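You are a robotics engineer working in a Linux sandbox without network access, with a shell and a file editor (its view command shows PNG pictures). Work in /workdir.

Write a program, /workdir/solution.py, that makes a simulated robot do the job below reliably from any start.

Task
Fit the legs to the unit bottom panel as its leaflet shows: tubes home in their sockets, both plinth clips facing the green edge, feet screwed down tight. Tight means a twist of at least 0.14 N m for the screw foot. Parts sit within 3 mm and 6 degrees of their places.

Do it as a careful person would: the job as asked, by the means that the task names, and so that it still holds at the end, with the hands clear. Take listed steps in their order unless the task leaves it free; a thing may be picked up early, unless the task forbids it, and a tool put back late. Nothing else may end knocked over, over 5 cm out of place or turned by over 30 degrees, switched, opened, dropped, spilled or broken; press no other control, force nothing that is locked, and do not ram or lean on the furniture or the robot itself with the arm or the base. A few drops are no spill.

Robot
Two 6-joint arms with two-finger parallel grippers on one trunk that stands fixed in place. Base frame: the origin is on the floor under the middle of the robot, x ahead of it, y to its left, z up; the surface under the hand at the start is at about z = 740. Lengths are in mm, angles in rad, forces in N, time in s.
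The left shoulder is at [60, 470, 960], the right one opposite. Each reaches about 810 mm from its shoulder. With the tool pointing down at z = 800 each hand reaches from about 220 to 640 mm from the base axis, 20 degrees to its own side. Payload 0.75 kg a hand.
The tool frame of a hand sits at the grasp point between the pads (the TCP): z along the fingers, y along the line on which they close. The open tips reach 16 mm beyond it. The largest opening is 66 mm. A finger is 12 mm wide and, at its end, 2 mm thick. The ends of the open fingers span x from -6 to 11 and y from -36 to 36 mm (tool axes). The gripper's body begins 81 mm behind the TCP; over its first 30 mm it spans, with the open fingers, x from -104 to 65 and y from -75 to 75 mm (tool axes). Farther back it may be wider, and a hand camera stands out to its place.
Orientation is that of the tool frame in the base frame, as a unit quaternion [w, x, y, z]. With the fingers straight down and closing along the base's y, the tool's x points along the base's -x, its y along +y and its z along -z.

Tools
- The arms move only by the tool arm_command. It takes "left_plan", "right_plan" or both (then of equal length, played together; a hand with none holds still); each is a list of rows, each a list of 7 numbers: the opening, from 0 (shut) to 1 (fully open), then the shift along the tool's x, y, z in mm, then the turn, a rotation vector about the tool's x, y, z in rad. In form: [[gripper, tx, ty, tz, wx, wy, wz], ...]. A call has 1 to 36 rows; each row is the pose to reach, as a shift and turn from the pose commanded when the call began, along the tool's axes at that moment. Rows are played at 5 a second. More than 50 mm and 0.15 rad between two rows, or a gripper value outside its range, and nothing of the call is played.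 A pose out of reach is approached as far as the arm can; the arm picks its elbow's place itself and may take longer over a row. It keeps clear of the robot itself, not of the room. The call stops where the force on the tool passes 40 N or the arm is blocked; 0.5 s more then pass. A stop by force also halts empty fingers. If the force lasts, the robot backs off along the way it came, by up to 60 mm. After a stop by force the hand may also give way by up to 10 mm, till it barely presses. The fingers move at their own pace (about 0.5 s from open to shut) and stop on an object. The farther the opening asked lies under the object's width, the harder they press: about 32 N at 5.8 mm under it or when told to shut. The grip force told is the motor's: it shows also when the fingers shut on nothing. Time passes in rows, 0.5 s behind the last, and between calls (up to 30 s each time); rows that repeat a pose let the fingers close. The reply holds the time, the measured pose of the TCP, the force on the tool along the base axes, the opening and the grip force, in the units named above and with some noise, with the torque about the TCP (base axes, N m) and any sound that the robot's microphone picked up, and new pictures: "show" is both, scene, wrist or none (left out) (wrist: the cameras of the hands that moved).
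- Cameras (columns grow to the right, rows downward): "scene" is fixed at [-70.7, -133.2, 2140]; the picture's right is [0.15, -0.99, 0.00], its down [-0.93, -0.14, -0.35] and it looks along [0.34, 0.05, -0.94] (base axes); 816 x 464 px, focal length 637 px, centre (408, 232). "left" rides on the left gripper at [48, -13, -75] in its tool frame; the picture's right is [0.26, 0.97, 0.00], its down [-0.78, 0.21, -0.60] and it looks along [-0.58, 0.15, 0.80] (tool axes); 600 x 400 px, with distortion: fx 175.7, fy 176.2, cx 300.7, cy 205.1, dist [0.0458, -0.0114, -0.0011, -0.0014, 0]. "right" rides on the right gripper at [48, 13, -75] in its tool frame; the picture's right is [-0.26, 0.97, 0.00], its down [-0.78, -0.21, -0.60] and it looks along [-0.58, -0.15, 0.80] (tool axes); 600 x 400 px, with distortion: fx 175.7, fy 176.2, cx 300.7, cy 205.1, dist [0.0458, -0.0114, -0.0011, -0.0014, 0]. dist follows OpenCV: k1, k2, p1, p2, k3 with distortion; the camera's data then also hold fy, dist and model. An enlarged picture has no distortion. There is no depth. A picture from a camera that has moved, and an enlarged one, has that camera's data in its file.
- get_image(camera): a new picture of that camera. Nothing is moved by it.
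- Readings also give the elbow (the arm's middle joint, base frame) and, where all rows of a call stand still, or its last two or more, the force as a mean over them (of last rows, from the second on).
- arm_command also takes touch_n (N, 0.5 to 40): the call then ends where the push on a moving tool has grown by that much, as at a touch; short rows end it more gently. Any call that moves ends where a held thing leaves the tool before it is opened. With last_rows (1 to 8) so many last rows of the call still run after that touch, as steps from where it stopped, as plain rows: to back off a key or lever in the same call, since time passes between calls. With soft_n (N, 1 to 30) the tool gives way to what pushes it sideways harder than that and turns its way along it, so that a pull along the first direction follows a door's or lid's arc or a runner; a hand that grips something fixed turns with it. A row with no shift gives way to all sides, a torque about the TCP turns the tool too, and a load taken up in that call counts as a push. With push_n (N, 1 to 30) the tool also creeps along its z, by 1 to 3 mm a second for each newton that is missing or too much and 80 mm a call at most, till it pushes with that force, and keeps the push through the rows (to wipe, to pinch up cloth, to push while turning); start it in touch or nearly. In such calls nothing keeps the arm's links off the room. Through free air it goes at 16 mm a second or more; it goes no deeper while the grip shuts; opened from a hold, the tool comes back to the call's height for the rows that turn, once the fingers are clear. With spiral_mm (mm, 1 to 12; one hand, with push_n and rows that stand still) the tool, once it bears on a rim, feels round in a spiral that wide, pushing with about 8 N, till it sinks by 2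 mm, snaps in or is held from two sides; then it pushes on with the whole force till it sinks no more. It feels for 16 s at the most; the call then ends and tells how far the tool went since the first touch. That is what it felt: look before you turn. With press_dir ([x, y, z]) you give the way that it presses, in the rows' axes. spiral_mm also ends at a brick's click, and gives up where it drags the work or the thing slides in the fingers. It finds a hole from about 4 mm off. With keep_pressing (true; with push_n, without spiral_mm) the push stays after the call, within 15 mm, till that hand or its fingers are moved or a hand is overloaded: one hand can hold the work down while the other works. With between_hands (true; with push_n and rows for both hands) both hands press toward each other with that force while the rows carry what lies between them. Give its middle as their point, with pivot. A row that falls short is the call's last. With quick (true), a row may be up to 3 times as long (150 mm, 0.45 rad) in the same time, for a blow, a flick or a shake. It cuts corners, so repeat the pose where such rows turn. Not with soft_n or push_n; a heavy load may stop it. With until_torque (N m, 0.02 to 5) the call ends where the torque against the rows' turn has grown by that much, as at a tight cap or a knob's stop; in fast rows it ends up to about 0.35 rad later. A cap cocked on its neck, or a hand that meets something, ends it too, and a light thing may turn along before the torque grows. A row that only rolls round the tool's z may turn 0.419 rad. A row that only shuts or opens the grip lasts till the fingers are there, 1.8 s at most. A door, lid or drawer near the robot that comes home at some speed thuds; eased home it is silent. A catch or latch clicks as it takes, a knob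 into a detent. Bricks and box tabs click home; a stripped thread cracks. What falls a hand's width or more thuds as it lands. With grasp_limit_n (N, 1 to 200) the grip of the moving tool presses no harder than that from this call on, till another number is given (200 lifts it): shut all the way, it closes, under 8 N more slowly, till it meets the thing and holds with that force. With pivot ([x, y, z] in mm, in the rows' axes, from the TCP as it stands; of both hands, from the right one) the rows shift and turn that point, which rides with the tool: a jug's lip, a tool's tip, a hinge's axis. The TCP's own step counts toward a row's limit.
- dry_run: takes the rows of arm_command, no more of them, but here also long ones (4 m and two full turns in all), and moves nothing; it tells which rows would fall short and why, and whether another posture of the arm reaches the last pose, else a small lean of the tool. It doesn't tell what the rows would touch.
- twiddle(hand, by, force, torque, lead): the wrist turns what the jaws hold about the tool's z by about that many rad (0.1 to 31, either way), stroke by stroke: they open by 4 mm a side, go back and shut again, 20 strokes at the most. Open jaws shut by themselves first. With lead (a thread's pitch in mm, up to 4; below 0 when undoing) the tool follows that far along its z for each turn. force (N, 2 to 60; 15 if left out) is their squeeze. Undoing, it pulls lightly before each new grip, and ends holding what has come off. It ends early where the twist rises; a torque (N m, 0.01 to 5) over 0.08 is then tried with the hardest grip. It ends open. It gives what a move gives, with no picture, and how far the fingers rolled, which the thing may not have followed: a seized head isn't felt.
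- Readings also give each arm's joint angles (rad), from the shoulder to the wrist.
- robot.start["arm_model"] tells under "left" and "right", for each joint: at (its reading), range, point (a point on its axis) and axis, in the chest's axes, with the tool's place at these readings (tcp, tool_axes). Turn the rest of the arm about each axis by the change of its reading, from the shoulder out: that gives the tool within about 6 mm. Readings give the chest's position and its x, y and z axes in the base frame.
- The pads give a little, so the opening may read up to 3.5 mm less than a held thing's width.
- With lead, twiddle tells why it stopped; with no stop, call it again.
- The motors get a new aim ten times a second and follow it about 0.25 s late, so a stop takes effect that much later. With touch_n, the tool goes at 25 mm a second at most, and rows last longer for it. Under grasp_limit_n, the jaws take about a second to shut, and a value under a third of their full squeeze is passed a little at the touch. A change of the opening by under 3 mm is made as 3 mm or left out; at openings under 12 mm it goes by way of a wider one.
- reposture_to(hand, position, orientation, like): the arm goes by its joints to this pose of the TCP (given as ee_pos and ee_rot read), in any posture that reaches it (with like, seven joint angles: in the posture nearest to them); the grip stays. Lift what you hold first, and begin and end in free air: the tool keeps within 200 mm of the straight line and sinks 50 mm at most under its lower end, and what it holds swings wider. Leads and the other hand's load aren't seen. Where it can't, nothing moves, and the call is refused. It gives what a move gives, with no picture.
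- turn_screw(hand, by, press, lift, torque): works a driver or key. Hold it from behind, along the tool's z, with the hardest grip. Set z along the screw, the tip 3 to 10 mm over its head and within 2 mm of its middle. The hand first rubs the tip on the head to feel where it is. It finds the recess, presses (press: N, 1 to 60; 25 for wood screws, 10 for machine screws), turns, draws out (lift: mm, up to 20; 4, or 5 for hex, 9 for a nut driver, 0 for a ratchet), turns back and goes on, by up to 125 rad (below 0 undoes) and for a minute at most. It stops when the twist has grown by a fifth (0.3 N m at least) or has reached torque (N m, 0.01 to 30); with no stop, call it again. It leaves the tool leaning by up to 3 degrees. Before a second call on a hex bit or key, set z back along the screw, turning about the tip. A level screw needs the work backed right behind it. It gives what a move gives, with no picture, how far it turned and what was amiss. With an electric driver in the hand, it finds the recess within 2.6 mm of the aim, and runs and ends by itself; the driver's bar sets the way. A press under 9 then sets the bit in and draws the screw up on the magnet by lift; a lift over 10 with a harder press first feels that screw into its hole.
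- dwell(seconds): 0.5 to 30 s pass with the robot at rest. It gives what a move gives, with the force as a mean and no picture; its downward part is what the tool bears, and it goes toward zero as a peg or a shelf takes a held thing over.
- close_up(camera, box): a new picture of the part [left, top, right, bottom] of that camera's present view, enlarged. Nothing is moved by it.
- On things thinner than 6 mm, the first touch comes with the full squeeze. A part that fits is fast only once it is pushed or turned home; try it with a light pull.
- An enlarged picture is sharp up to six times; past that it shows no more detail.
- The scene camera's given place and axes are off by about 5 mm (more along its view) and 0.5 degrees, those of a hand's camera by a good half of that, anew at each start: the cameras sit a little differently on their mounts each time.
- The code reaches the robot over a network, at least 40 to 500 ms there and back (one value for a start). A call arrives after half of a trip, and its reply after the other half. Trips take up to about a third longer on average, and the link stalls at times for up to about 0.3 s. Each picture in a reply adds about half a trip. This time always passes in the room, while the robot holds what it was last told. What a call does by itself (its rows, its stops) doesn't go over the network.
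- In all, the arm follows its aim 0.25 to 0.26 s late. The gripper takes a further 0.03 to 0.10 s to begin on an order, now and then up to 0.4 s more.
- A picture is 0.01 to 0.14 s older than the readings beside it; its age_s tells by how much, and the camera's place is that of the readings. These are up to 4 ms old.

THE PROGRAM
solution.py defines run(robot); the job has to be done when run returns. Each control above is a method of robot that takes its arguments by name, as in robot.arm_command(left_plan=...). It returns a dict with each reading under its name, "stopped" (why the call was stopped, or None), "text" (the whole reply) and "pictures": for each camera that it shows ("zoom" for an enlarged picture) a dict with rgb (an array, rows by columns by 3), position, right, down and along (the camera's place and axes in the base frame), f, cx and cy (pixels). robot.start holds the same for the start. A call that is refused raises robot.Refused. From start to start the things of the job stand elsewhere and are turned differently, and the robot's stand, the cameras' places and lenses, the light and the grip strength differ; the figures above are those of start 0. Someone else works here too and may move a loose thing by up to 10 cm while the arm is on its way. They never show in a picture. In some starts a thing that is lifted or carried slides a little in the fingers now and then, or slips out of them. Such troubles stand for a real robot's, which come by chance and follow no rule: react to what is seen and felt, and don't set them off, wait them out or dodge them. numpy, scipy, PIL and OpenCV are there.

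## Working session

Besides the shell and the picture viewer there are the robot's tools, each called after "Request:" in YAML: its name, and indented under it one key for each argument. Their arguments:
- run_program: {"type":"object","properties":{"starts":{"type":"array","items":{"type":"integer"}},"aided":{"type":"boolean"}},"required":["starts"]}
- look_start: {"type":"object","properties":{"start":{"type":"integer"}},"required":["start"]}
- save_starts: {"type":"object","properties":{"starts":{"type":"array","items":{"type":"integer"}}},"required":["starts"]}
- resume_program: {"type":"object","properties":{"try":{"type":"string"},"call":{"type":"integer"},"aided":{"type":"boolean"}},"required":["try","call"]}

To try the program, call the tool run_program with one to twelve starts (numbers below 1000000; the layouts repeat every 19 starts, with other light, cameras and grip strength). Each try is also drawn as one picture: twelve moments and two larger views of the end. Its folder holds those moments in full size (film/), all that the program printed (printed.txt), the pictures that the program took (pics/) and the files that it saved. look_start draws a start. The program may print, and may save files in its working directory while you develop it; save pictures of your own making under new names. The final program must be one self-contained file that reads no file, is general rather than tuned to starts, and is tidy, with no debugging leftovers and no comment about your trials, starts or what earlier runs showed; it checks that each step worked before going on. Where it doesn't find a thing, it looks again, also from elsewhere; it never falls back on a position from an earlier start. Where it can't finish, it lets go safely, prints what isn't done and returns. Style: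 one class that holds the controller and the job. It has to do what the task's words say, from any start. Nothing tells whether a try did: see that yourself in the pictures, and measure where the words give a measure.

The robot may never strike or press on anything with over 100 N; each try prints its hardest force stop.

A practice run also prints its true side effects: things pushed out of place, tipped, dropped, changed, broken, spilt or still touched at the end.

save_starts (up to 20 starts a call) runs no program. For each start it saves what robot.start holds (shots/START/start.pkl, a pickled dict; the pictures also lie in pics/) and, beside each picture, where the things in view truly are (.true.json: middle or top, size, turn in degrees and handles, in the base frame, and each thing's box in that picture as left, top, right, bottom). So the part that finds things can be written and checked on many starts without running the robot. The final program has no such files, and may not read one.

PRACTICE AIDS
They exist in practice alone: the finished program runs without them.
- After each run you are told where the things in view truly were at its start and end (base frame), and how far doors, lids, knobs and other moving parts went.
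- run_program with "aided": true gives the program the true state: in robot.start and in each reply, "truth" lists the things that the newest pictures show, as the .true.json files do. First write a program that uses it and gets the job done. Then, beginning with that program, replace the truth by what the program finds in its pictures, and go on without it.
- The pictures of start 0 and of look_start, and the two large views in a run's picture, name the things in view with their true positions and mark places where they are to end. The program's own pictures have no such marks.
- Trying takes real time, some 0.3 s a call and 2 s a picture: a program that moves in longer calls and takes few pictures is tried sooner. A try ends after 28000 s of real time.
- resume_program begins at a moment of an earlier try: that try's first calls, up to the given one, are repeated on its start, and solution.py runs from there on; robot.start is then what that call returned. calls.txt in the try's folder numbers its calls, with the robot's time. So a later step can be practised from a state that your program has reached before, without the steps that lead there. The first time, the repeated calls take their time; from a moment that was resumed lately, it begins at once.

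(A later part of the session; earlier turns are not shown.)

```bash
cd /workdir && cat src/50_control.py src/55_travel.py src/60_route.py
```

```text
class Trouble(Exception):
    """A step did not work out."""


class LegFitter:
    """Drives both arms and fits the legs.

    The motors' readings are a few degrees off, so a Kalman filter learns each arm's joint offsets and
    camera mount from every sight of the panel. All poses are true poses in the frame so found.
    """

    OFFSETS, MOUNT, SAG, LOCAL = slice(0, 6), slice(6, 12), slice(12, 18), slice(18, 24)
    SCENE, PANEL, RISE = slice(48, 54), slice(54, 57), 57
    LOCAL_ERROR = np.array([0.6] * 3 + [0.003] * 3)

    def __init__(self, robot):
        self.robot, self.state = robot, np.zeros(58)
        self.arms = [make_arm(robot.start, name) for name in ("left", "right")]
        for k, arm in enumerate(self.arms):
            arm.states = slice(24 * k, 24 * k + 24)
            arm.held, arm.grip, arm.lag, arm.way, arm.friction = None, 1.0, np.zeros(6), np.zeros(6), FRICTION
            arm.side = 1 - 2 * k
            arm.sent = chain(arm, arm.q)[0]
        own = np.r_[0.015, 0.012, 0.012, 0.03, 0.03, 0.03, [2.5] * 3, [0.005] * 3,
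                    1e-5, 0.001, 0.002, 0.003, 0.003, 1e-5, self.LOCAL_ERROR]
        self.doubt = np.diag(np.r_[own, own, 5, 5, 10, [0.01] * 3, 22, 22, 0.17, 3] ** 2)
        self.panel, self.board, self.leaflet, self.parts = None, None, None, []
        self.lost, self.phantoms = [], []
        self.note(robot.start)

    # ------------------------------------------------------------ where the hands truly are

    def note(self, reply):
        """Takes in the readings of a reply."""
        self.reply = reply
        for arm in self.arms:
            q = np.array(reply[arm.name + "_joint angles"])[MOVING_JOINTS] * arm.sign
            before, now = chain(arm, arm.q)[0], chain(arm, q)[0]
            J = jacobian(arm, q, now[:3, 3])[:3]
            arm.q = q + J.T @ np.linalg.solve(J @ J.T + 5e4 * np.eye(3), reply[arm.name + "_ee_pos"] - now[:3, 3])
            arm.opening, arm.offsets = reply[arm.name + "_opening"], self.state[arm.states][self.OFFSETS]
            distance, angle = apart(before, now)
            kept = np.exp(-distance / 150 - angle / 0.8)
            k = np.arange(58)[arm.states][self.LOCAL]
            self.state[k] *= kept
            self.doubt[k] *= kept
            self.doubt[:, k] *= kept
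            self.doubt[k, k] += (1 - kept ** 2) * self.LOCAL_ERROR ** 2

    def tool(self, arm, q=None):
        q, own = arm.q if q is None else q, self.state[arm.states]
        true_angles = q + own[self.OFFSETS] + own[self.SAG] * weight_torques(arm, q)
        return shift(z=self.state[self.RISE]) @ chain(arm, true_angles)[0] @ step(own[self.LOCAL])

    def mount(self, arm):
        return arm.mount @ step(self.state[arm.states][self.MOUNT])

    def motor_angles(self, arm, T):
        """The readings at which the tool truly has the pose T."""
        own = self.state[arm.states]
        q, _ = angles_for(arm, shift(z=-self.state[self.RISE]) @ T @ inverse(step(own[self.LOCAL])))
        return q - own[self.OFFSETS] - own[self.SAG] * weight_torques(arm, q)

    def in_hand(self, arm):
        """The held part's pose in the tool frame. It is kept relative to the camera that saw it."""
        return self.mount(arm) @ arm.held.from_camera

    # ------------------------------------------------------------ pictures

    def view_of(self, picture, arm=None):
        view = make_view(picture)
        view.arm, view.sighted, view.amiss = arm, False, False
        if arm is not None:
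            view.q, view.opening = arm.q, arm.opening
        return self.placed(view)

    def placed(self, view):
        """Gives a view the camera pose that is now believed."""
        if view.arm is None:
            view.T = shift(z=self.state[self.RISE]) @ view.told @ step(self.state[self.SCENE])
        else:
            tool = self.tool(view.arm, view.q)
            view.T = tool @ self.mount(view.arm)
            view.screens = [(FINGERS[k], tool @ shift(y=k * view.opening / 2)) for k in (-1, 1)]
        return view

    def picture(self, arm=None):
        """A new view from an arm's camera, or from the scene camera."""
        name = arm.name if arm else "scene"
        return self.view_of(self.robot.get_image(camera=name)["pictures"][name], arm)

    def close_up(self, view, points):
        """An enlarged view of these points, or None where they are out of the picture."""
        pixels = project(view, np.asarray(points))
        low, high = np.maximum(pixels.min(0) - 4, 0), np.minimum(pixels.max(0) + 4, view.size)
        if (high - low).min() < 8:
            return None
        box = [int(v) for v in (*low, *high)]
        reply = self.robot.close_up(camera=view.arm.name if view.arm else "scene", box=box)
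        return self.view_of(reply["pictures"]["zoom"], view.arm)

    def panel_influence(self, view):
        """How each state shifts the panel, as a twist in its own frame, in this view."""
        H = np.zeros((6, 58))
        H[2, self.RISE] = 1
        if view.arm is None:
            H[:, self.SCENE] = adjoint(view.T)
        else:
            J = jacobian(view.arm, view.q, np.zeros(3))
            H[:, view.arm.states] = np.hstack([J, adjoint(view.T), J * weight_torques(view.arm, view.q),
                                               adjoint(self.tool(view.arm, view.q))])
        H = -adjoint(inverse(self.panel)) @ H
        H[[0, 1, 5], self.PANEL] = np.eye(3)
        return H

    def sight_panel(self, views):
        """Fits the panel in views from one place and corrects the filter. Notes in the first view whether it
        was sighted, or is amiss though its place is in sight."""
        eye = moved(inverse(self.panel), views[0].T[:3, 3])
        if eye[2] < 0.4 * (np.hypot(*eye[:2]) - 130):
            return
        H = self.panel_influence(views[0])
        spread = H @ self.doubt @ H.T + np.diag([0.1] * 3 + [3e-4] * 3) ** 2
        best = locate(views, PLAIN_PANEL if self.board is None else PANEL, self.panel, spread, self.part_shapes(), 2.7)
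        matched = best.share >= (0.6 if best.seen >= 200 else 0.7)
        views[0].sighted, views[0].amiss = best.seen >= 70 and matched, best.seen >= 70 and not matched
        if not views[0].sighted:
            return
        change = self.doubt @ H.T @ np.linalg.solve(spread, twist_of(inverse(self.panel) @ best.T))
        gain = best.information @ np.linalg.inv(np.eye(6) + spread @ best.information)
        self.doubt -= self.doubt @ H.T @ gain @ H @ self.doubt
        self.doubt = (self.doubt + self.doubt.T) / 2
        self.state += change
        self.panel = self.panel @ upright([*change[self.PANEL][:2], 0], change[self.PANEL][2])
        for view in views:
            self.placed(view)

    def doubt_panel(self, mm, angle):
        """Allows for the panel having been pushed."""
        self.doubt[self.PANEL, self.PANEL] += np.diag([mm, mm, angle]) ** 2

    # ------------------------------------------------------------ moving

    def play(self, arm, poses, grip=None, **options):
        """Sends commanded tool poses as rows, in as many calls as it takes. Tells whether none was stopped."""
        arm.grip = arm.grip if grip is None else grip
        rows, last = [], arm.sent
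        for T in poses:
            change = twist_of(inverse(last) @ T)
            most = 0.41 if np.abs(change[:5]).max() < 1e-6 else 0.147
            count = int(max(np.linalg.norm(change[:3]) / 49, np.linalg.norm(change[3:]) / most)) + 1
            rows += [between(last, T, (k + 1) / count) for k in range(count)]
            last = T
        while rows:
            plan = [twist_of(inverse(arm.sent) @ T) for T in rows[:36]]
            plan = plan[:next((k for k, row in enumerate(plan) if np.linalg.norm(row[3:]) > 2.7), 36)]
            self.note(self.robot.arm_command(**{arm.name + "_plan": [[arm.grip, *row.tolist()] for row in plan]},
                                             **options))
            arm.sent, rows = rows[len(plan) - 1], rows[len(plan):]
            if self.reply["stopped"]:
                arm.sent, arm.way = chain(arm, arm.q)[0], np.zeros(6)
                return False
        return True

    def trailing(self, arm, q):
        """How far each joint rests from its command, through weight and friction."""
        return arm.lag + DROOP * weight_torques(arm, q) - arm.way * arm.friction

    def command_for(self, arm, q):
        """The pose to command for the motors to come to rest at these angles."""
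        return chain(arm, np.clip(q - self.trailing(arm, q), *arm.limits.T))[0]

    def learn_trailing(self, arm, gain):
        """Corrects the model of droop and friction by where the arm came to rest in free air."""
        surprise = gain * wrap(arm.q - angles_for(arm, arm.sent)[0] - self.trailing(arm, arm.q))
        friction = np.clip(arm.friction - 0.3 * surprise * arm.way, 0.6 * FRICTION, 1.4 * FRICTION)
        arm.lag = arm.lag + surprise + arm.way * (friction - arm.friction)
        arm.friction = friction

    def commands(self, arm, angles):
        """The poses to command for the motors to pass through a list of angles, allowing for friction."""
        poses, before = [], arm.q
        for q in angles:
            arm.way = np.clip(arm.way + (q - before) / 0.001, -1, 1)
            poses.append(self.command_for(arm, q))
            before = q
        return poses

    def follow(self, arm, angles, **options):
        return self.play(arm, self.commands(arm, angles), **options)

    def line(self, arm, T, speed=200.0, free=True, **options):
        """Takes the tool along a straight line to a true pose, easing off at the end."""
        start = self.tool(arm)
        distance, angle = apart(start, T)
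        count = int(max(distance * 5 / speed, angle / 0.12)) + 1
        shares = [*(np.arange(1, count) / count), 1 - 0.25 / count, 1]
        done = self.follow(arm, [self.motor_angles(arm, between(start, T, s)) for s in shares], **options)
        if done and free:
            self.learn_trailing(arm, 0.4)
        return done

    def nudge(self, arm, T):
        """One small step toward a pose, by those joints alone that help more than their friction harms."""
        now, weights = self.tool(arm), np.array([1, 1, 0.4, 45, 45, 35])
        miss = np.r_[T[:3, 3] - now[:3, 3], rotvec(T[:3, :3] @ now[:3, :3].T)] * weights
        J = jacobian(arm, arm.q, now[:3, 3]) * weights[:, None]
        used = J * JOINT_SETS[:, None]
        changes = np.linalg.solve(used.transpose(0, 2, 1) @ used + 25 * np.eye(6), (miss @ used)[..., None])[..., 0]
        slack = JOINT_SETS * (0.12 * np.abs(np.sign(changes) - arm.way) * arm.friction + 2e-4)
        best = (((changes @ J.T - miss) ** 2).sum(1) + slack ** 2 @ (J ** 2).sum(0)).argmin()
        self.learn_trailing(arm, 1.0)
        arm.way = np.where(JOINT_SETS[best], np.sign(changes[best]), arm.way)
        if not self.play(arm, [self.command_for(arm, arm.q + changes[best])]):
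            raise Trouble("stopped near a part: " + self.reply["stopped"])

    def settle(self, arm, T, level, height):
        """Brings the tool to within so many mm of a pose, as far as two small steps do that.
        A hand that stays too high is resting on something."""
        highest = np.inf
        for steps_left in (2, 1, 0):
            now = self.tool(arm)
            aside, above, angle = gap(now[:3, 3], T[:3, 3]), now[2, 3] - T[2, 3], apart(now, T)[1]
            if max(aside, abs(above) / 2) > (30 if steps_left else 8) or above > highest or angle > 0.25:
                raise Trouble("the hand does not get to its place")
            if not steps_left or (aside < level and abs(above) < height and angle < 0.02):
                return
            highest = max(7.0, 0.6 * above)
            self.nudge(arm, T)

    def run_up(self, arm, T, point, tries=4):
        """Comes down to a pose with every joint moving one way, so that friction acts alike each time, and does
        so again till a point of the tool lands where it should. Tells whether it came near enough."""
        for attempt in range(tries):
            q, top = self.motor_angles(arm, T), self.motor_angles(arm, shift(z=12) @ T)
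            top = q - np.where(q > top, 1, -1) * np.maximum(np.abs(q - top), 0.008)
            if not self.follow(arm, [(arm.q + top) / 2] + [top + (q - top) * s for s in (0, 0, 0.3, 0.6, 0.85, 1, 1)]):
                raise Trouble("stopped over a socket: " + self.reply["stopped"])
            self.learn_trailing(arm, 1.0 if attempt == 0 else 0.7)
            miss = moved(self.tool(arm), point) - moved(T, point)
            if np.hypot(*miss[:2]) < 0.45 + 0.15 * attempt and abs(miss[2]) < 2:
                break
        return np.hypot(*miss[:2]) < 2.5

    def take_posture(self, arm, T):
        """Goes to a pose by the joints, which also makes the commanded pose known again."""
        q = self.motor_angles(arm, T)
        goal = chain(arm, q)[0]
        x, y, z, w = Rotation.from_matrix(goal[:3, :3]).as_quat()
        self.note(self.robot.reposture_to(hand=arm.name, position=goal[:3, 3].tolist(), orientation=[w, x, y, z],
                                          like=np.insert(q * arm.sign, 2, 0).tolist()))
        arm.sent, arm.way = goal, np.zeros(6)

    def set_opening(self, arm, opening):
        if abs(opening / FULL_OPENING - arm.grip) > 0.01:
            self.play(arm, [arm.sent], opening / FULL_OPENING)

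    def raised(self, arm, T, height, inward=0.0):
        """A pose so much higher and nearer to the shoulder, and nearer still where the arm needs that."""
        toward = unit((arm.shoulder - moved(T, [0, 0, -arm.hand])) * [1, 1, 0])
        poses = np.array([shift(*(UP * height + toward * d)) @ T for d in inward + np.arange(0, 240, 3)])
        q, reach = angles_for(arm, poses)
        return poses[((reach > 12) & (q[:, 4] < arm.limits[4, 1] - 0.08)).argmax()]

    def skin_of(self, arm):
        """The hand's skin with what it holds."""
        return HAND + ([patch_of(moved(self.in_hand(arm), arm.held.part.kind.corners), 5.0)] if arm.held else [])

    def way_over(self, arm, T, ceiling, inward):
        """Motor angles along the legs of a way: up till all is over a ceiling, across, and down to T."""
        points = np.vstack([patch.points for patch in self.skin_of(arm)])

        def lack(pose_):
            return max(0.0, ceiling - moved(pose_, points)[:, 2].min())
        up, down = ([q] + [self.motor_angles(arm, self.raised(arm, end, h)) for h in spaced(0, lack(end), 30)[1:]]
                    for q, end in ((arm.q, self.tool(arm)), (self.motor_angles(arm, T), T)))
        A, B, across = self.tool(arm, up[-1]), self.tool(arm, down[-1]), [up[-1]]
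        for share in np.arange(1, 6) / 6:
            q = up[-1] + (down[-1] - up[-1]) * share
            on = self.tool(arm, q)
            if ceiling < SAFE_HEIGHT:
                on[:3, 3] = between(A, B, share)[:3, 3]
            q[:3] = self.motor_angles(arm, self.raised(arm, on, lack(on), inward * np.sin(np.pi * share)))[:3]
            across.append(q)
        return [np.array(leg) for leg in (up, across + [down[-1]], down[::-1]) if len(leg) > 1]

    def paced(self, arm, leg, pace):
        """The rows for a leg of a way, gentle at both ends; at a pace of 1 the arm goes as fast as it may."""
        poses = [chain(arm, q)[0] for q in leg]
        steps = np.array([apart(A, B) for A, B in zip(poses, poses[1:])]) / (44, 0.135)
        along = np.cumsum([0, *(steps.max(1) / pace + 1e-6)])
        k = np.arange(int(along[-1] + 2.6))
        shares = np.cumsum(np.minimum(1, 0.4 * np.minimum(k + 1, len(k) - k)))
        return np.transpose([np.interp(shares / shares[-1] * along[-1], along, joint) for joint in leg.T])

    def travel(self, arm, T, pace=1.0):
        """Takes the hand to a pose by the lowest way that is clear. A long way leads over all that may stand about."""
        skin, blocks, now = self.skin_of(arm), self.obstacles(), self.tool(arm)
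        ways = [(SAFE_HEIGHT + height, inward, 8)
                for height, inward in ((0, 0), (25, 0), (55, 0), (55, 70), (95, 70), (120, 160))]
        if gap(now[:3, 3], T[:3, 3]) < 130 and apart(now, T)[1] < 0.6:
            ways = [(ceiling, 0, 0) for ceiling in (0, 790, 815, 840)] + ways
        options = []
        for ceiling, inward, margin in ways:
            legs = self.way_over(arm, T, ceiling, inward)
            angles = [arm.q] + [q for leg in legs for q in self.paced(arm, leg, 0.4)]
            room = room_left(skin, np.array([self.tool(arm, q) for q in angles]), blocks, arm.opening)
            options.append(((np.minimum(room[[0, -1]].min(0), margin) - room.min(0)).max(), legs))
            if options[-1][0] < 1:
                break
        lack, legs = min(options, key=lambda option: option[0])
        if lack > 14:
            raise Trouble("no clear way")
        if not self.follow(arm, [q for leg in legs for q in self.paced(arm, leg, pace)] + [legs[-1][-1]]):
            raise Trouble("stopped on the way: " + self.reply["stopped"])
        distance, angle = apart(self.tool(arm), T)
        astray = distance > 50 or angle > 0.3
        self.learn_trailing(arm, 1.0 if astray else 0.4)
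        if astray:
            raise Trouble("the hand does not get to its place")

    def rise(self, arm, height, speed=100.0):
        if not self.line(arm, self.raised(arm, self.tool(arm), height), speed):
            raise Trouble("stopped on the way up: " + self.reply["stopped"])

    def home(self, arm):
        return pose(attitude(0, 0), [280, 500 * arm.side, 1020])

    def make_way_for(self, arm):
        """Parks the other arm, or both."""
        for other in self.arms:
            if other is not arm and apart(self.tool(other), self.home(other))[0] > 80:
                self.travel(other, self.home(other))

    # ------------------------------------------------------------ planning

    def where(self, part):
        """A part's pose. That of a part on a socket is kept relative to the panel."""
        return part.T if part.socket is None else self.panel @ part.T

    def loose(self, kind):
        return [part for part in self.parts if part.kind is kind and not part.done]

    def part_blocks(self, without=None):
        return [block for part in self.parts if part is not without for block in bulk(part.kind.hull, self.where(part))]

    def obstacles(self, without=None):
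        blocks = bulk(SURROUNDINGS) + ([] if self.panel is None else bulk(PANEL, self.panel))
        if self.board is not None:
            blocks += bulk(BOARD, self.board) + bulk(LEAFLET, self.leaflet)
        return blocks + self.part_blocks(without)

    def hold_costs(self, kind, places, blocks, rise=30.0):
        """Costs by place, arm, grasp and spin about the part's axis."""
        poses = np.array(places)[:, None, None] @ kind.spins @ kind.grasps[:, None]
        costs = np.stack([pose_costs(arm, poses, kind.openings[:, None], blocks, rise) for arm in self.arms], 1)
        return costs + [[h.risk] for h in kind.holds]

    def socket_costs(self, kind, socket):
        """Costs by arm and grasp of fitting a part. A hexagon may need any of 60 degrees of spin."""
        seat = self.panel @ shift(*SOCKETS[socket], kind.seat)
        costs = self.hold_costs(kind, [seat], self.obstacles(), kind.stroke + 20)[0]
        if kind is TUBES:
            costs = np.max([np.roll(costs, k, 2) for k in range(5)], 0)
            costs += [[np.exp(3 - h.lean / (7 * DEG)) if h.lean > 0 and h.T[2, 3] > 60 else np.inf] for h in kind.holds]
        return costs.min(2)

    def spare_places(self, kind, rests):
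        """Free places on the panel and the board where a part can be put down in between."""
        spots = [self.panel @ shift(x, y) for x in (-90, -45, 0, 45, 90) for y in (-35, 0, 35)]
        spots += [self.board @ shift(x, k * y) for x in (-110, -40, 30, 100) for y in (210, 290, 370) for k in (-1, 1)]
        blocks, places = self.obstacles(), []
        for spot in spots:
            higher = [b for b in blocks if b.T[2, 3] + b.half[2] > spot[2, 3] + 3]
            for rest in (rest.T for rest in rests):
                turns = 1 if len(kind.spins) > 1 and abs(rest[2, 2]) > 0.99 else 18
                turned = np.array([spot @ upright([0, 0, 0], k * 20 * DEG) @ rest for k in range(turns)])
                places += list(turned[room_left([patch_of(kind.corners, 12.0)], turned, higher).min(1) > 0])
        return places

    def urgencies(self, loose, at_hand):
        """A part on its way goes first; then a fallen one, while the panel has room, or one that hems it in."""
        places = [self.where(part) for part in loose]
        urgency = np.array([2 if part.moves else int(T[2, 2] < 0.9) for part, T in zip(loose, places)]) * at_hand
        for k in np.flatnonzero(~at_hand):
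            urgency[[gap(places[k][:3, 3], T[:3, 3]) < 130 for T in places] & at_hand & (urgency == 0)] = 1
        return urgency

    def plan_move(self, kind, socket):
        """The first move on the cheapest way of any loose part to a socket. Where no hand can do it in one
        go, the part is put down and taken anew."""
        loose = self.loose(kind)
        if not loose:
            return None
        taking = np.array([self.hold_costs(kind, [self.where(part)], self.obstacles(part))[0].min(2) + part.failures
                           for part in loose])
        options, places = self.socket_costs(kind, socket)[None], [None]
        urgency = self.urgencies(loose, taking.min((1, 2)) < MOVE_COST)
        for rests in ([], kind.rests[:1], kind.rests[1:2], kind.rests[2:]):
            spare = self.spare_places(kind, rests)
            if spare:
                options = np.vstack([options, self.hold_costs(kind, spare, self.obstacles()).min(3)])
                places += spare
            onward = np.r_[0, np.full(len(places) - 1, np.inf)]
            for _ in range(3):
                best = (options + onward[:, None, None]).min(0)
                onward[1:] = (options[1:] + best).min((1, 2)) + MOVE_COST
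            total = taking[:, None] + options + onward[:, None, None]
            if total[urgency == urgency.max()].min() < (1.2 if not rests else 4) * MOVE_COST:
                break
        if not np.isfinite(total.min()):
            return None
        which = (total.min((1, 2, 3)) - 10 * MOVE_COST * urgency).argmin()
        stop, arm, grasp = np.unravel_index(total[which].argmin(), total.shape[1:])
        return Record(part=loose[which], arm=self.arms[arm], hold=kind.holds[grasp], index=(arm, grasp),
                      cost=total[which].min(), socket=None if stop else socket, T=places[stop])

    def part_on(self, socket, kind):
        return next((part for part in self.parts if part.socket == socket and part.kind is kind), None)
```

```bash
cd /workdir && cat src/65_find.py src/70_handle.py
```

```text
    # ------------------------------------------------------------ finding the parts

    def part_shapes(self, without=None):
        """The shapes and poses of the parts, held ones too, apart from one."""
        return ([(part.kind.outline, self.where(part)) for part in self.parts if part is not without]
                + [(arm.held.part.kind.outline, self.tool(arm) @ self.in_hand(arm)) for arm in self.arms
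                   if arm.held and arm.held.part is not without])

    def scenery(self, without=None):
        return [(BOARD, self.board), (PANEL, self.panel), (SURROUNDINGS[:1], np.eye(4))] + self.part_shapes(without)

    def floor_heights(self, spots, with_racks):
        """The height of what a part would stand on at each spot. An upright tube or foot goes into a rack."""
        heights = np.full(len(spots), TABLE_Z)
        for block in bulk(BOARD[:3 if with_racks else 1], self.board) + bulk(PANEL[:1], self.panel):
            over = distances(block, np.c_[spots[:, :2], np.full(len(spots), block.T[2, 3])]) < 12
            heights[over] = np.maximum(heights[over], block.T[2, 3] + block.half[2])
        return heights

    def likely_spots(self, views, images, kind, area):
        """Spots in an area (a frame and its half sizes), best first, where something unknown stands out."""
        spots = area[0] @ grid_about(np.eye(4), (*area[1], 0), (8, 8, 1))
        spots[:, 2, 3] = self.floor_heights(spots[:, :3, 3], False)
        total, weight = 0.0, 0.5
        for view, image in zip(views, images):
            values, seen = values_at(view, image.spots, image.free, spots, np.outer(kind.probes, UP))
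            seen = seen * nearness(view, spots[:, None, :3, 3])
            total, weight = total + np.sqrt(values) * seen, weight + seen
        score, chosen = (total / weight).max(1), []
        for k in np.argsort(-score)[:np.count_nonzero(score > 0.15)]:
            if all(gap(spots[k, :3, 3], at) > 36 for at in chosen):
                chosen.append(spots[k, :3, 3])
        return chosen

    def taken(self, points):
        """Which of these points lie in or at a known part."""
        return np.min([distances(block, points) for block in self.part_blocks() + bulk(PANEL[1:], self.panel)], 0) < 12

    def identify(self, views, images, kind, at, rest, tilt):
        """The best match near a spot of a part that rests in a given way, tipped so far where it lies on a step."""
        def merit(k):
            probes = values_at(views[k], images[k].free, images[k].free, shift(*at)[None], kind.corners)[1]
            return probes.mean() * nearness(views[k], at)
        chosen = [k for k in sorted(range(len(views)), key=merit)[::-1][:4] if merit(k) > 0.15]
        spots = grid_about(shift(*at), (32, 32, 0), (4, 4, 1))[:, :3, 3]
        spots[:, 2] = floor = self.floor_heights(spots, kind is CLIPS or rest is not kind.rests[0])
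        if not chosen or np.ptp(floor) < 25 * tilt:
            return Record(score=0.0)
        views, images = [views[k] for k in chosen], [images[k] for k in chosen]
        turns = [upright([0, 0, 0], a) @ rest.T for a in rest.yaws]
        if tilt:
            tip = pose(rot(tilt * unit(np.cross((floor - floor.mean()) @ spots, UP))))
            turns = [shift(z=-moved(tip @ T, kind.corners)[:, 2].min()) @ tip @ T for T in turns]
            spots[:, 2] = floor.min()
        scores, poses = sweep(views, images, kind.outline, spots, turns)
        scores[self.taken(poses[:, :3, :3] @ kind.middle + poses[:, :3, 3])] = 0
        T = poses[scores.argmax()]
        prior = level_doubt(kind, T, 4.0, 0.15, *((4.0, 0.15) if tilt else ()))
        found = fit(views, kind.outline, T, prior, self.scenery(), (6, 4, 2) if tilt else (4, 2))
        if moved(found.T, kind.corners)[:, 2].min() < floor.min() - 7:
            return Record(score=0.0)
        share = 0.35 + evidence(found) / (found.seen + 20)
        refuted = sum(gap(T[:3, 3], P[:3, 3]) < 30 and abs(T[2, 2] - P[2, 2]) < 0.2 for P in self.phantoms)
        rarity = rest.rarity + 0.03 * bool(tilt) + 0.1 * refuted
        return Record(score=0.25 * scores.max() + 0.75 * share - rarity, kind=kind, T=found.T)

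    def accept(self, matches, least):
        """Takes the best matches for the parts that are missing. Gives the fair ones that are left."""
        def wanted(match):
            return self.missing(match.kind) and not self.taken(moved(match.T, match.kind.middle))
        matches = sorted((match for match in matches if match.score > FAIR_MATCH), key=lambda match: -match.score)
        for match in matches:
            if match.score > least and wanted(match):
                self.add_part(match.kind, match.T)
        return list(filter(wanted, matches))

    def find_kind(self, views, kind, area):
        """Finds the missing parts of a kind: upright ones first, then fallen ones, then, at the likeliest spots,
        those that lie on a step. Gives the matches that are left in doubt."""
        known = [(PANEL[1:], self.panel), (LEAFLET, self.leaflet)] + self.part_shapes()
        images, matches = [search_images(self.placed(view), known, self.panel, kind.cue) for view in views], []
        spots = self.likely_spots(views, images, kind, area)[:kind.candidates + 3 * self.missing(kind)]
        best = np.zeros(len(spots))
        for tilt in (0, 17 * DEG, 34 * DEG):
            free = [k for k, at in enumerate(spots) if not self.taken(at + 15 * UP)]
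            tried = {*free[:3], *sorted(free, key=lambda k: -best[k])[:3]} if tilt else free
            for rest in kind.rests:
                for k in tried:
                    if self.missing(kind) and not self.taken(spots[k] + 15 * UP):
                        matches.append(self.identify(views, images, kind, spots[k], rest, tilt))
                        best[k] = max(best[k], matches[-1].score)
                matches = self.accept(matches, CERTAIN_MATCH if tilt or rest is not kind.rests[0] else UPRIGHT_MATCH)
        return self.accept(matches, SURE_MATCH)

    def find_parts(self, views, area):
        """Finds missing parts in an area. Gives the matches that are left in doubt."""
        return self.accept([match for kind in filter(self.missing, KINDS)
                            for match in self.find_kind(views, kind, area)], SURE_MATCH)

    def add_part(self, kind, T, socket=None):
        self.parts.append(Record(kind=kind, T=T, socket=socket, done=False, tight=False, inspected=False,
                                 moves=0, grasps=0, fittings=0, failures=np.zeros((2, len(kind.holds)))))
        return self.parts[-1]

    def missing(self, kind):
        return kind.count - sum(part.kind is kind for part in self.parts + [a.held.part for a in self.arms if a.held])

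    def refit(self, part, views, mm=4.0, height=1.5):
        """Measures a known part anew, and gives the fit."""
        kind, T = part.kind, self.where(part)
        found = locate(views, kind.outline, T, level_doubt(kind, T, mm, 0.1, height), self.scenery(part))
        if found.presence > PRESENT:
            part.T = found.T if part.socket is None else inverse(self.panel) @ found.T
        return found

    def in_plain_sight(self, view, part):
        points, eye = moved(self.where(part), part.kind.corners), view.T[:3, 3]
        distance = np.linalg.norm(points - eye, axis=1)
        others = self.part_shapes(part) + [(PANEL[1:], self.panel)] + view.screens
        clear = cast(others, eye, unit(points - eye))[0] > distance
        return distance.mean() < 340 and (clear & in_picture(view, project(view, points), 10)).mean() > 0.8

    def review(self, view, but=None):
        """Measures the loose parts that are in plain sight, and forgets those that are not there."""
        loose = [part for part in self.parts if part.socket is None and part is not but]
        gone = [part for part in loose
                if self.in_plain_sight(view, part) and self.refit(part, [view]).presence < ABSENT]
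        for part in gone:
            self.forget(part)

    def forget(self, part, refuted=False):
        """Gives a part up for lost. Where it was refuted, the same match counts for less from then on."""
        self.lost.append(moved(self.where(part), part.kind.middle))
        self.phantoms += [self.where(part)] * refuted
        self.parts = [other for other in self.parts if other is not part]

    def look(self, arm, poses):
        """Views from some tool poses, or from as near to them as the arm reaches."""
        self.make_way_for(arm)
        views = []
        for T in poses:
            self.travel(arm, self.raised(arm, T, 0))
            views.append(self.picture(arm))
            self.sight_panel(views[-1:])
        return views

    def look_about(self, arm, outlooks):
        middle, side = self.panel[:3, 3], arm.side
        return self.look(arm, [pose(attitude(side * heading * DEG, lean * DEG), middle + [x, side * y, z])
                               for x, y, z, heading, lean in outlooks])

    def look_at(self, spot):
        """Views of a spot from two sides, as far as a hand gets there."""
        poses = np.array([hold((*spot[:2], PANEL_Z), heading, lean, 170, 0).T @ shift(-25)
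                          for heading in range(0, 360, 30) for lean in (0, 25, 45)])
        costs = np.array([pose_costs(arm, poses, FULL_OPENING, self.obstacles(), 0, -2.5) for arm in self.arms])
        if not np.isfinite(costs.min()):
            return []
        k, first = np.unravel_index(costs.argmin(), costs.shape)
        eyes = (poses @ self.arms[k].mount)[:, :3, 3]
        second = (costs[k] - np.linalg.norm(eyes - eyes[first], axis=1).clip(0, 130) / 20).argmin()
        return self.look(self.arms[k], poses[[first, second]])

    def find_panel(self, views, looks):
        """Guesses the panel's place from some views, and measures it from the outlooks of arms.
        Gives the new views. Of its two ends, the one nearer to the former green edge is taken for that."""
        former = self.panel
        for _ in range(3):
            guess = max((guess_panel(self.placed(view)) for view in views), key=lambda guess: guess[1])[0]
            if former is not None and guess[:3, 0] @ former[:3, 0] < 0:
                guess = guess @ upright([0, 0, 0], np.pi)
            self.panel = guess
            self.doubt_panel(20.0, 0.1)
            views = [view for arm, outlooks in looks for view in self.look_about(arm, outlooks)]
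            if sum(view.sighted for view in views) > len(views) / 2:
                return [self.placed(view) for view in views]
        self.panel = former
        raise Trouble("the panel was not found")

    def survey(self):
        """Finds the panel, the board, the leaflet and the parts, and with that learns both arms' errors."""
        views = [self.picture(arm) for arm in (*self.arms, None)]
        for arm in self.arms:
            self.take_posture(arm, self.home(arm))
        views = self.find_panel(views + [self.picture()], [(arm, OUTLOOKS) for arm in self.arms[::-1]])
        if sum(green_edge_lead(view, self.panel) for view in views) < 0:
            signs = np.ones(len(self.state))
            signs[self.PANEL] = -1, -1, 1
            self.panel, self.doubt = self.panel @ upright([0, 0, 0], np.pi), self.doubt * np.outer(signs, signs)
        board = find_board(views, self.panel[:3, 3])
        self.board, self.leaflet = board, find_leaflet(views, board)
        self.lost = [match.T[:3, 3] for match in self.find_parts(views, (self.board @ shift(70), (240, 480)))[:2]]

    def search(self):
        """Looks for the missing parts: where they were lost, then all about. A doubtful match gets a closer look."""
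        spots, self.lost = self.lost[::-1], []
        arms = sorted(self.arms, key=lambda arm: gap(arm.shoulder, spots[0]) if spots else 0)
        rounds = [(arm, outlooks) for outlooks in (OUTLOOKS, MORE_OUTLOOKS) for arm in arms]
        views, looked, doubtful = [], [], []
        while any(self.missing(kind) for kind in KINDS):
            spot = next((at for at in spots + self.lost + [match.T[:3, 3] for match in doubtful]
                         if all(gap(at, other) > 50 for other in looked)), None)
            if spot is not None and len(looked) < 7 - len(rounds):
                looked.append(spot)
                new = self.look_at(spot)
            elif rounds:
                new = self.look_about(*rounds.pop(0))
            else:
                self.accept(doubtful, FAIR_MATCH)
                break
            for view in new:
                self.review(view)
            views += new
            if new:
                doubtful = self.find_parts(views, (shift(470), (290, 620)))
        self.lost = []

    # ------------------------------------------------------------ taking and placing

    def see(self, arm, points):
        """A picture from a hand's camera with a close-up of some points, with the panel sighted if it shows."""
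        views = [self.picture(arm)]
        views += filter(None, [self.close_up(views[0], points)])
        self.sight_panel(views)
        return views

    def surround(self, kind, T):
        return moved(T, kind.middle + 1.25 * (kind.corners - kind.middle))

    def look_from(self, arm, grasp, points):
        T = grasp @ shift(z=-LOOK_DISTANCE)
        self.travel(arm, self.raised(arm, T, max(0.0, SAFE_HEIGHT - T[2, 3])))
        return self.see(arm, points)

    def inspect(self, arm, part, grasp, mm=4.0, height=1.5):
        """Looks at a part from behind a grasp, and measures it and its neighbours."""
        views = self.look_from(arm, grasp, self.surround(part.kind, self.where(part)))
        if views[0].amiss and part.socket is not None:
            raise Trouble("the panel is not where it was")
        least = ABSENT if part.done else PRESENT
        if all(self.refit(part, views, k * mm, k * height).presence < least for k in (1, 2.5)):
            self.forget(part, not part.inspected)
            raise Trouble(f"a {part.kind.name} is not where it was")
        part.inspected = True
        self.review(views[0], part)
        return views

    def tell_ends(self, tube, views):
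        """Finds which end of a lying tube is the hexagonal one. Tells whether it is the one that was thought."""
        ends = [tube.T, tube.T @ pose(rot([np.pi, 0, 0]), [0, 0, TUBE_LENGTH])]
        shares = [self.fit_hexagon(views, T, self.scenery(tube)).share for T in ends]
        tube.T = ends[int(shares[1] > shares[0] + 0.02)]
        return tube.T is ends[0]

    def best_spin(self, arm, poses, opening, blocks, rise, leeway=3.5):
        costs = pose_costs(arm, poses, opening, blocks, rise, leeway)
        if not np.isfinite(costs.min()):
            raise Trouble("no room for the hand")
        return (costs + [0.3 * apart(self.tool(arm), T)[1] for T in poses]).argmin()

    def grasp_of(self, arm, part, hold):
        poses = self.where(part) @ part.kind.spins @ hold.T
        return poses[self.best_spin(arm, poses, hold.width + LEAST_PLAY, self.obstacles(part), 30)]

    def best_opening(self, T, hold, without=None):
        """The opening that leaves the fingers the most room on both their sides."""
        openings = np.arange(min(FULL_OPENING, hold.width + 28), hold.width + LEAST_PLAY - 3, -3)
        room = room_left(HAND[:2], np.array([T] * len(openings)), self.obstacles(without), openings)
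        inside = (openings - hold.width) / 2 - 2
        return openings[(np.exp(-room / 3).sum(1) + 2 * np.exp(-inside / 3)).argmin()]

    def gripping(self, arm, hold):
        return max(hold.width - 4.5, 1.0) < arm.opening < hold.width + 1.5

    def grasp(self, arm, part, hold):
        """Goes to a part, looks at it and shuts the fingers on it."""
        self.make_way_for(arm)
        known = len(self.parts)
        views = self.inspect(arm, part, self.grasp_of(arm, part, hold))
        if len(self.parts) < known:
            raise Trouble("something has been moved")
        if part.kind is TUBES and self.where(part)[2, 2] < 0.5 and not self.tell_ends(part, views):
            raise Trouble("a tube lies the other way round")
        T = self.grasp_of(arm, part, hold)
        self.set_opening(arm, self.best_opening(T, hold, part))
        self.travel(arm, T, 0.5)
        self.settle(arm, T, 1.8, 2.0)
        self.set_opening(arm, 0)
        if not self.gripping(arm, hold):
            self.let_go(arm, hold)
            raise Trouble(f"the fingers missed a {part.kind.name}")
        G = inverse(self.tool(arm)) @ self.where(part)
        G[1, 3] -= (inverse(self.tool(arm)) @ T)[1, 3]
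        self.parts = [other for other in self.parts if other is not part]
        arm.held = Record(part=part, hold=hold, shape=part.kind.outline, from_camera=inverse(self.mount(arm)) @ G,
                          measured=False)

    def let_go(self, arm, hold):
        self.set_opening(arm, min(self.best_opening(self.tool(arm), hold), 6 * hold.width))
        arm.held = None

    def measure_hold(self, arm, views):
        """Finds how the held part sits in the fingers. What was measured before stands unless the picture
        speaks clearly against it."""
        held, kind = arm.held, arm.held.part.kind
        if not self.gripping(arm, held.hold):
            raise Trouble(f"the {kind.name} has slipped")
        T, others = views[0].T @ held.from_camera, self.scenery(held.part)
        prior = carried_doubt(kind, inverse(self.in_hand(arm)), SLIDE)
        found = locate(views, held.shape, T, prior, others, 1.5)
        pads = views[0].T @ inverse(self.mount(arm)) @ shift(z=8)
        for pivot in (0, 25, -25, 50, -50, 75, -75):
            if found.share < (0.6 if pivot else 0.7):
                guess = pads @ pose(rot([0, pivot * DEG, 0])) @ inverse(pads) @ T
                other = locate(views, held.shape, guess, 9 * prior, others, 1.5)
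                found = other if evidence(other) > evidence(found) + (36 if pivot else 0) else found
        if held.measured:
            same = fit(views, held.shape, T, prior / 200, others, (4, 3), 1.5)
            found = same if same.share > found.share - 0.08 else found
        if found.presence < PRESENT:
            raise Trouble(f"the {kind.name} does not show in the fingers")
        held.from_camera, held.measured = inverse(views[0].T) @ found.T, True

    def fit_hexagon(self, views, T, others):
        prior = np.array([1.5, 1.5, 1.5, 0.02, 0.02, 0.25])
        best = max((fit(views, TUBE, T @ upright([0, 0, 0], spin * DEG), prior, others, (10, 5, 3), 1.5)
                    for spin in (0, 20, -20)), key=lambda found: found.share)
        return fit(views, TUBE, T, prior, others, (5, 3), 1.5, best.T)

    def measure_hexagon(self, arm, views):
        """Finds how the hexagon of the held tube is turned."""
        found = self.fit_hexagon(views, views[0].T @ arm.held.from_camera, self.scenery(arm.held.part))
        arm.held.from_camera, arm.held.shape = inverse(views[0].T) @ found.T, TUBE

    def see_hold(self, arm, more=()):
        """Looks at the held part, and at some more points, and measures how it is held."""
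        views = self.see(arm, [*self.surround(arm.held.part.kind, self.tool(arm) @ self.in_hand(arm)), *more])
        self.measure_hold(arm, views)
        return views

    def pick(self, move):
        arm, part = move.arm, move.part
        self.grasp(arm, part, move.hold)
        self.rise(arm, 35 + (0 if part.socket is None else part.kind.stroke))
        views = self.see_hold(arm)
        if part.kind is TUBES and move.socket is not None:
            self.measure_hexagon(arm, views)

    def seat_of(self, kind, socket):
        """Where a part comes to sit on a socket. Clips and feet go by the top of the tube there."""
        at = SOCKETS[socket] if kind is TUBES else moved(self.part_on(socket, TUBES).T, [0, 0, TUBE_LENGTH])[:2]
        return self.panel @ shift(*at, kind.seat)

    def carry(self, arm, place, spins, height):
        """Carries the held part to so high over a place. Gives the spin about its axis that suits the arm best."""
        poses = place @ spins @ inverse(self.in_hand(arm))
        best = self.best_spin(arm, poses, arm.held.hold.width + LEAST_PLAY, self.obstacles(), height - 5)
        self.travel(arm, self.raised(arm, poses[best], height))
        return spins[best]

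    def pose_to_put(self, arm, place):
        """The tool's pose with the held part at a place, if the hand can get there as the part is now held."""
        goal = place @ inverse(self.in_hand(arm))
        self.best_spin(arm, goal[None], arm.held.hold.width + LEAST_PLAY, self.obstacles(), 10, 5.5)
        return goal

    def release(self, arm, T, socket):
        """Lets the held part go, which is then at the pose T, and looks at it."""
        part, hold = arm.held.part, arm.held.hold
        if not self.gripping(arm, hold):
            raise Trouble(f"the {part.kind.name} has slipped")
        grasp = T @ inverse(self.in_hand(arm))
        self.let_go(arm, hold)
        part.T, part.socket, part.moves = T if socket is None else inverse(self.panel) @ T, socket, part.moves + 1
        part.grasps, part.fittings, part.failures[:] = 0, part.fittings + (socket is not None), 0
        self.parts.append(part)
        self.inspect(arm, part, grasp, *((4.0, 1.5) if socket is None else (1.5, 4.0)))

    def put_down(self, arm, place):
        """Stands or lays the held part at a place."""
        place = place @ self.carry(arm, place, arm.held.part.kind.spins, 20)
        self.see_hold(arm, self.surround(arm.held.part.kind, place))
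        goal = self.pose_to_put(arm, place)
        self.travel(arm, shift(z=7) @ goal, 0.3)
        self.line(arm, shift(z=-1) @ goal, 45, free=False)
        if apart(self.tool(arm), goal)[0] > 12:
            raise Trouble("the hand did not get down to the place")
        self.release(arm, place, None)

    def aim(self, arm, socket, spin):
        """Looks at the held part and at what it goes on. Gives the tool's pose with the part seated."""
        kind, tube = arm.held.part.kind, self.part_on(socket, TUBES)
        views = self.see_hold(arm, self.surround(kind, shift(z=kind.stroke / 2) @ self.seat_of(kind, socket) @ spin))
        sure = views[0].sighted
        if kind is not TUBES and not views[0].amiss:
            found = self.refit(tube, views, 0.8 if sure else 2.0)
            if sure and found.seen > 60 and found.presence < ABSENT:
                self.forget(tube)
                raise Trouble("a tube is not in its socket")
            sure = sure or found.presence > PRESENT
        if not sure:
            raise Trouble("the panel is not where it was")
        if kind is TUBES:
            self.measure_hexagon(arm, views)
        return self.pose_to_put(arm, self.seat_of(kind, socket) @ spin)

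    def depth(self, arm):
        """How far the held part has gone in toward its seat."""
        kind = arm.held.part.kind
        return PANEL_Z + kind.seat + kind.stroke - (self.tool(arm) @ self.in_hand(arm))[2, 3]

    def lower(self, arm):
        """Takes the held part straight down, in stages, from just over its entry. Tells whether it went in.
        Where the hand stops short, the part may yet have slid in through the fingers, and a foot that has met its
        thread must not be lifted again."""
        kind = arm.held.part.kind
        for wanted in (5.0, 12.0, kind.stroke + 1):
            T = shift(z=self.depth(arm) - wanted) @ self.tool(arm)
            if not self.line(arm, T, 25 if wanted < 13 else 45, free=False) or self.depth(arm) < wanted / 2:
                break
        self.doubt_panel(1.0, 0.005)
        if self.depth(arm) <= 0.6 * kind.stroke:
            try:
                self.see_hold(arm)
            except Trouble:
                if kind is FEET and self.depth(arm) > 4:
                    return True
                raise
        return self.depth(arm) > 0.6 * kind.stroke

    def put_on(self, arm, socket):
        """Fits the held part on a socket. Where it catches on the rim, the next try aims a little to one side."""
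        part, kind = arm.held.part, arm.held.part.kind
        spins = kind.spins[::4] if kind is TUBES else kind.spins
        spin = self.carry(arm, self.seat_of(kind, socket), spins, kind.stroke + 20)
        for attempt in range(7):
            goal, end = self.aim(arm, socket, spin), self.in_hand(arm)[:3, 3]
            off = moved(self.tool(arm), end) - moved(goal, end)
            if np.hypot(*off[:2]) > 8 or off[2] < kind.stroke + 3 or apart(self.tool(arm), goal)[1] > 0.14:
                self.travel(arm, self.raised(arm, goal, kind.stroke + 20), 0.3)
                continue
            aside = 1.1 * (attempt > 1) * flat(2.4 * attempt)
            if not self.run_up(arm, shift(*(aside + (kind.stroke + 3) * UP)) @ goal, end):
                self.rise(arm, 15, 60)
                continue
            if self.lower(arm):
                self.release(arm, self.seat_of(kind, socket) @ spin, socket)
                part.done = self.seated(part)
                return
            self.rise(arm, max(self.depth(arm), 0) + 15, 60)
        raise Trouble(f"the {kind.name} does not go on")

    def seated(self, part):
        """Whether a part on a socket is down on its seat, and a clip faces the green edge. A foot need only
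        be in its tube."""
        facing = part.kind is not CLIPS or abs(bearing(part.T[:3, 0])) < (2.5 if part.fittings < 2 else 4.0) * DEG
        return facing and part.T[2, 3] < part.kind.seat + (9.0 if part.kind is FEET else 3.5)
```

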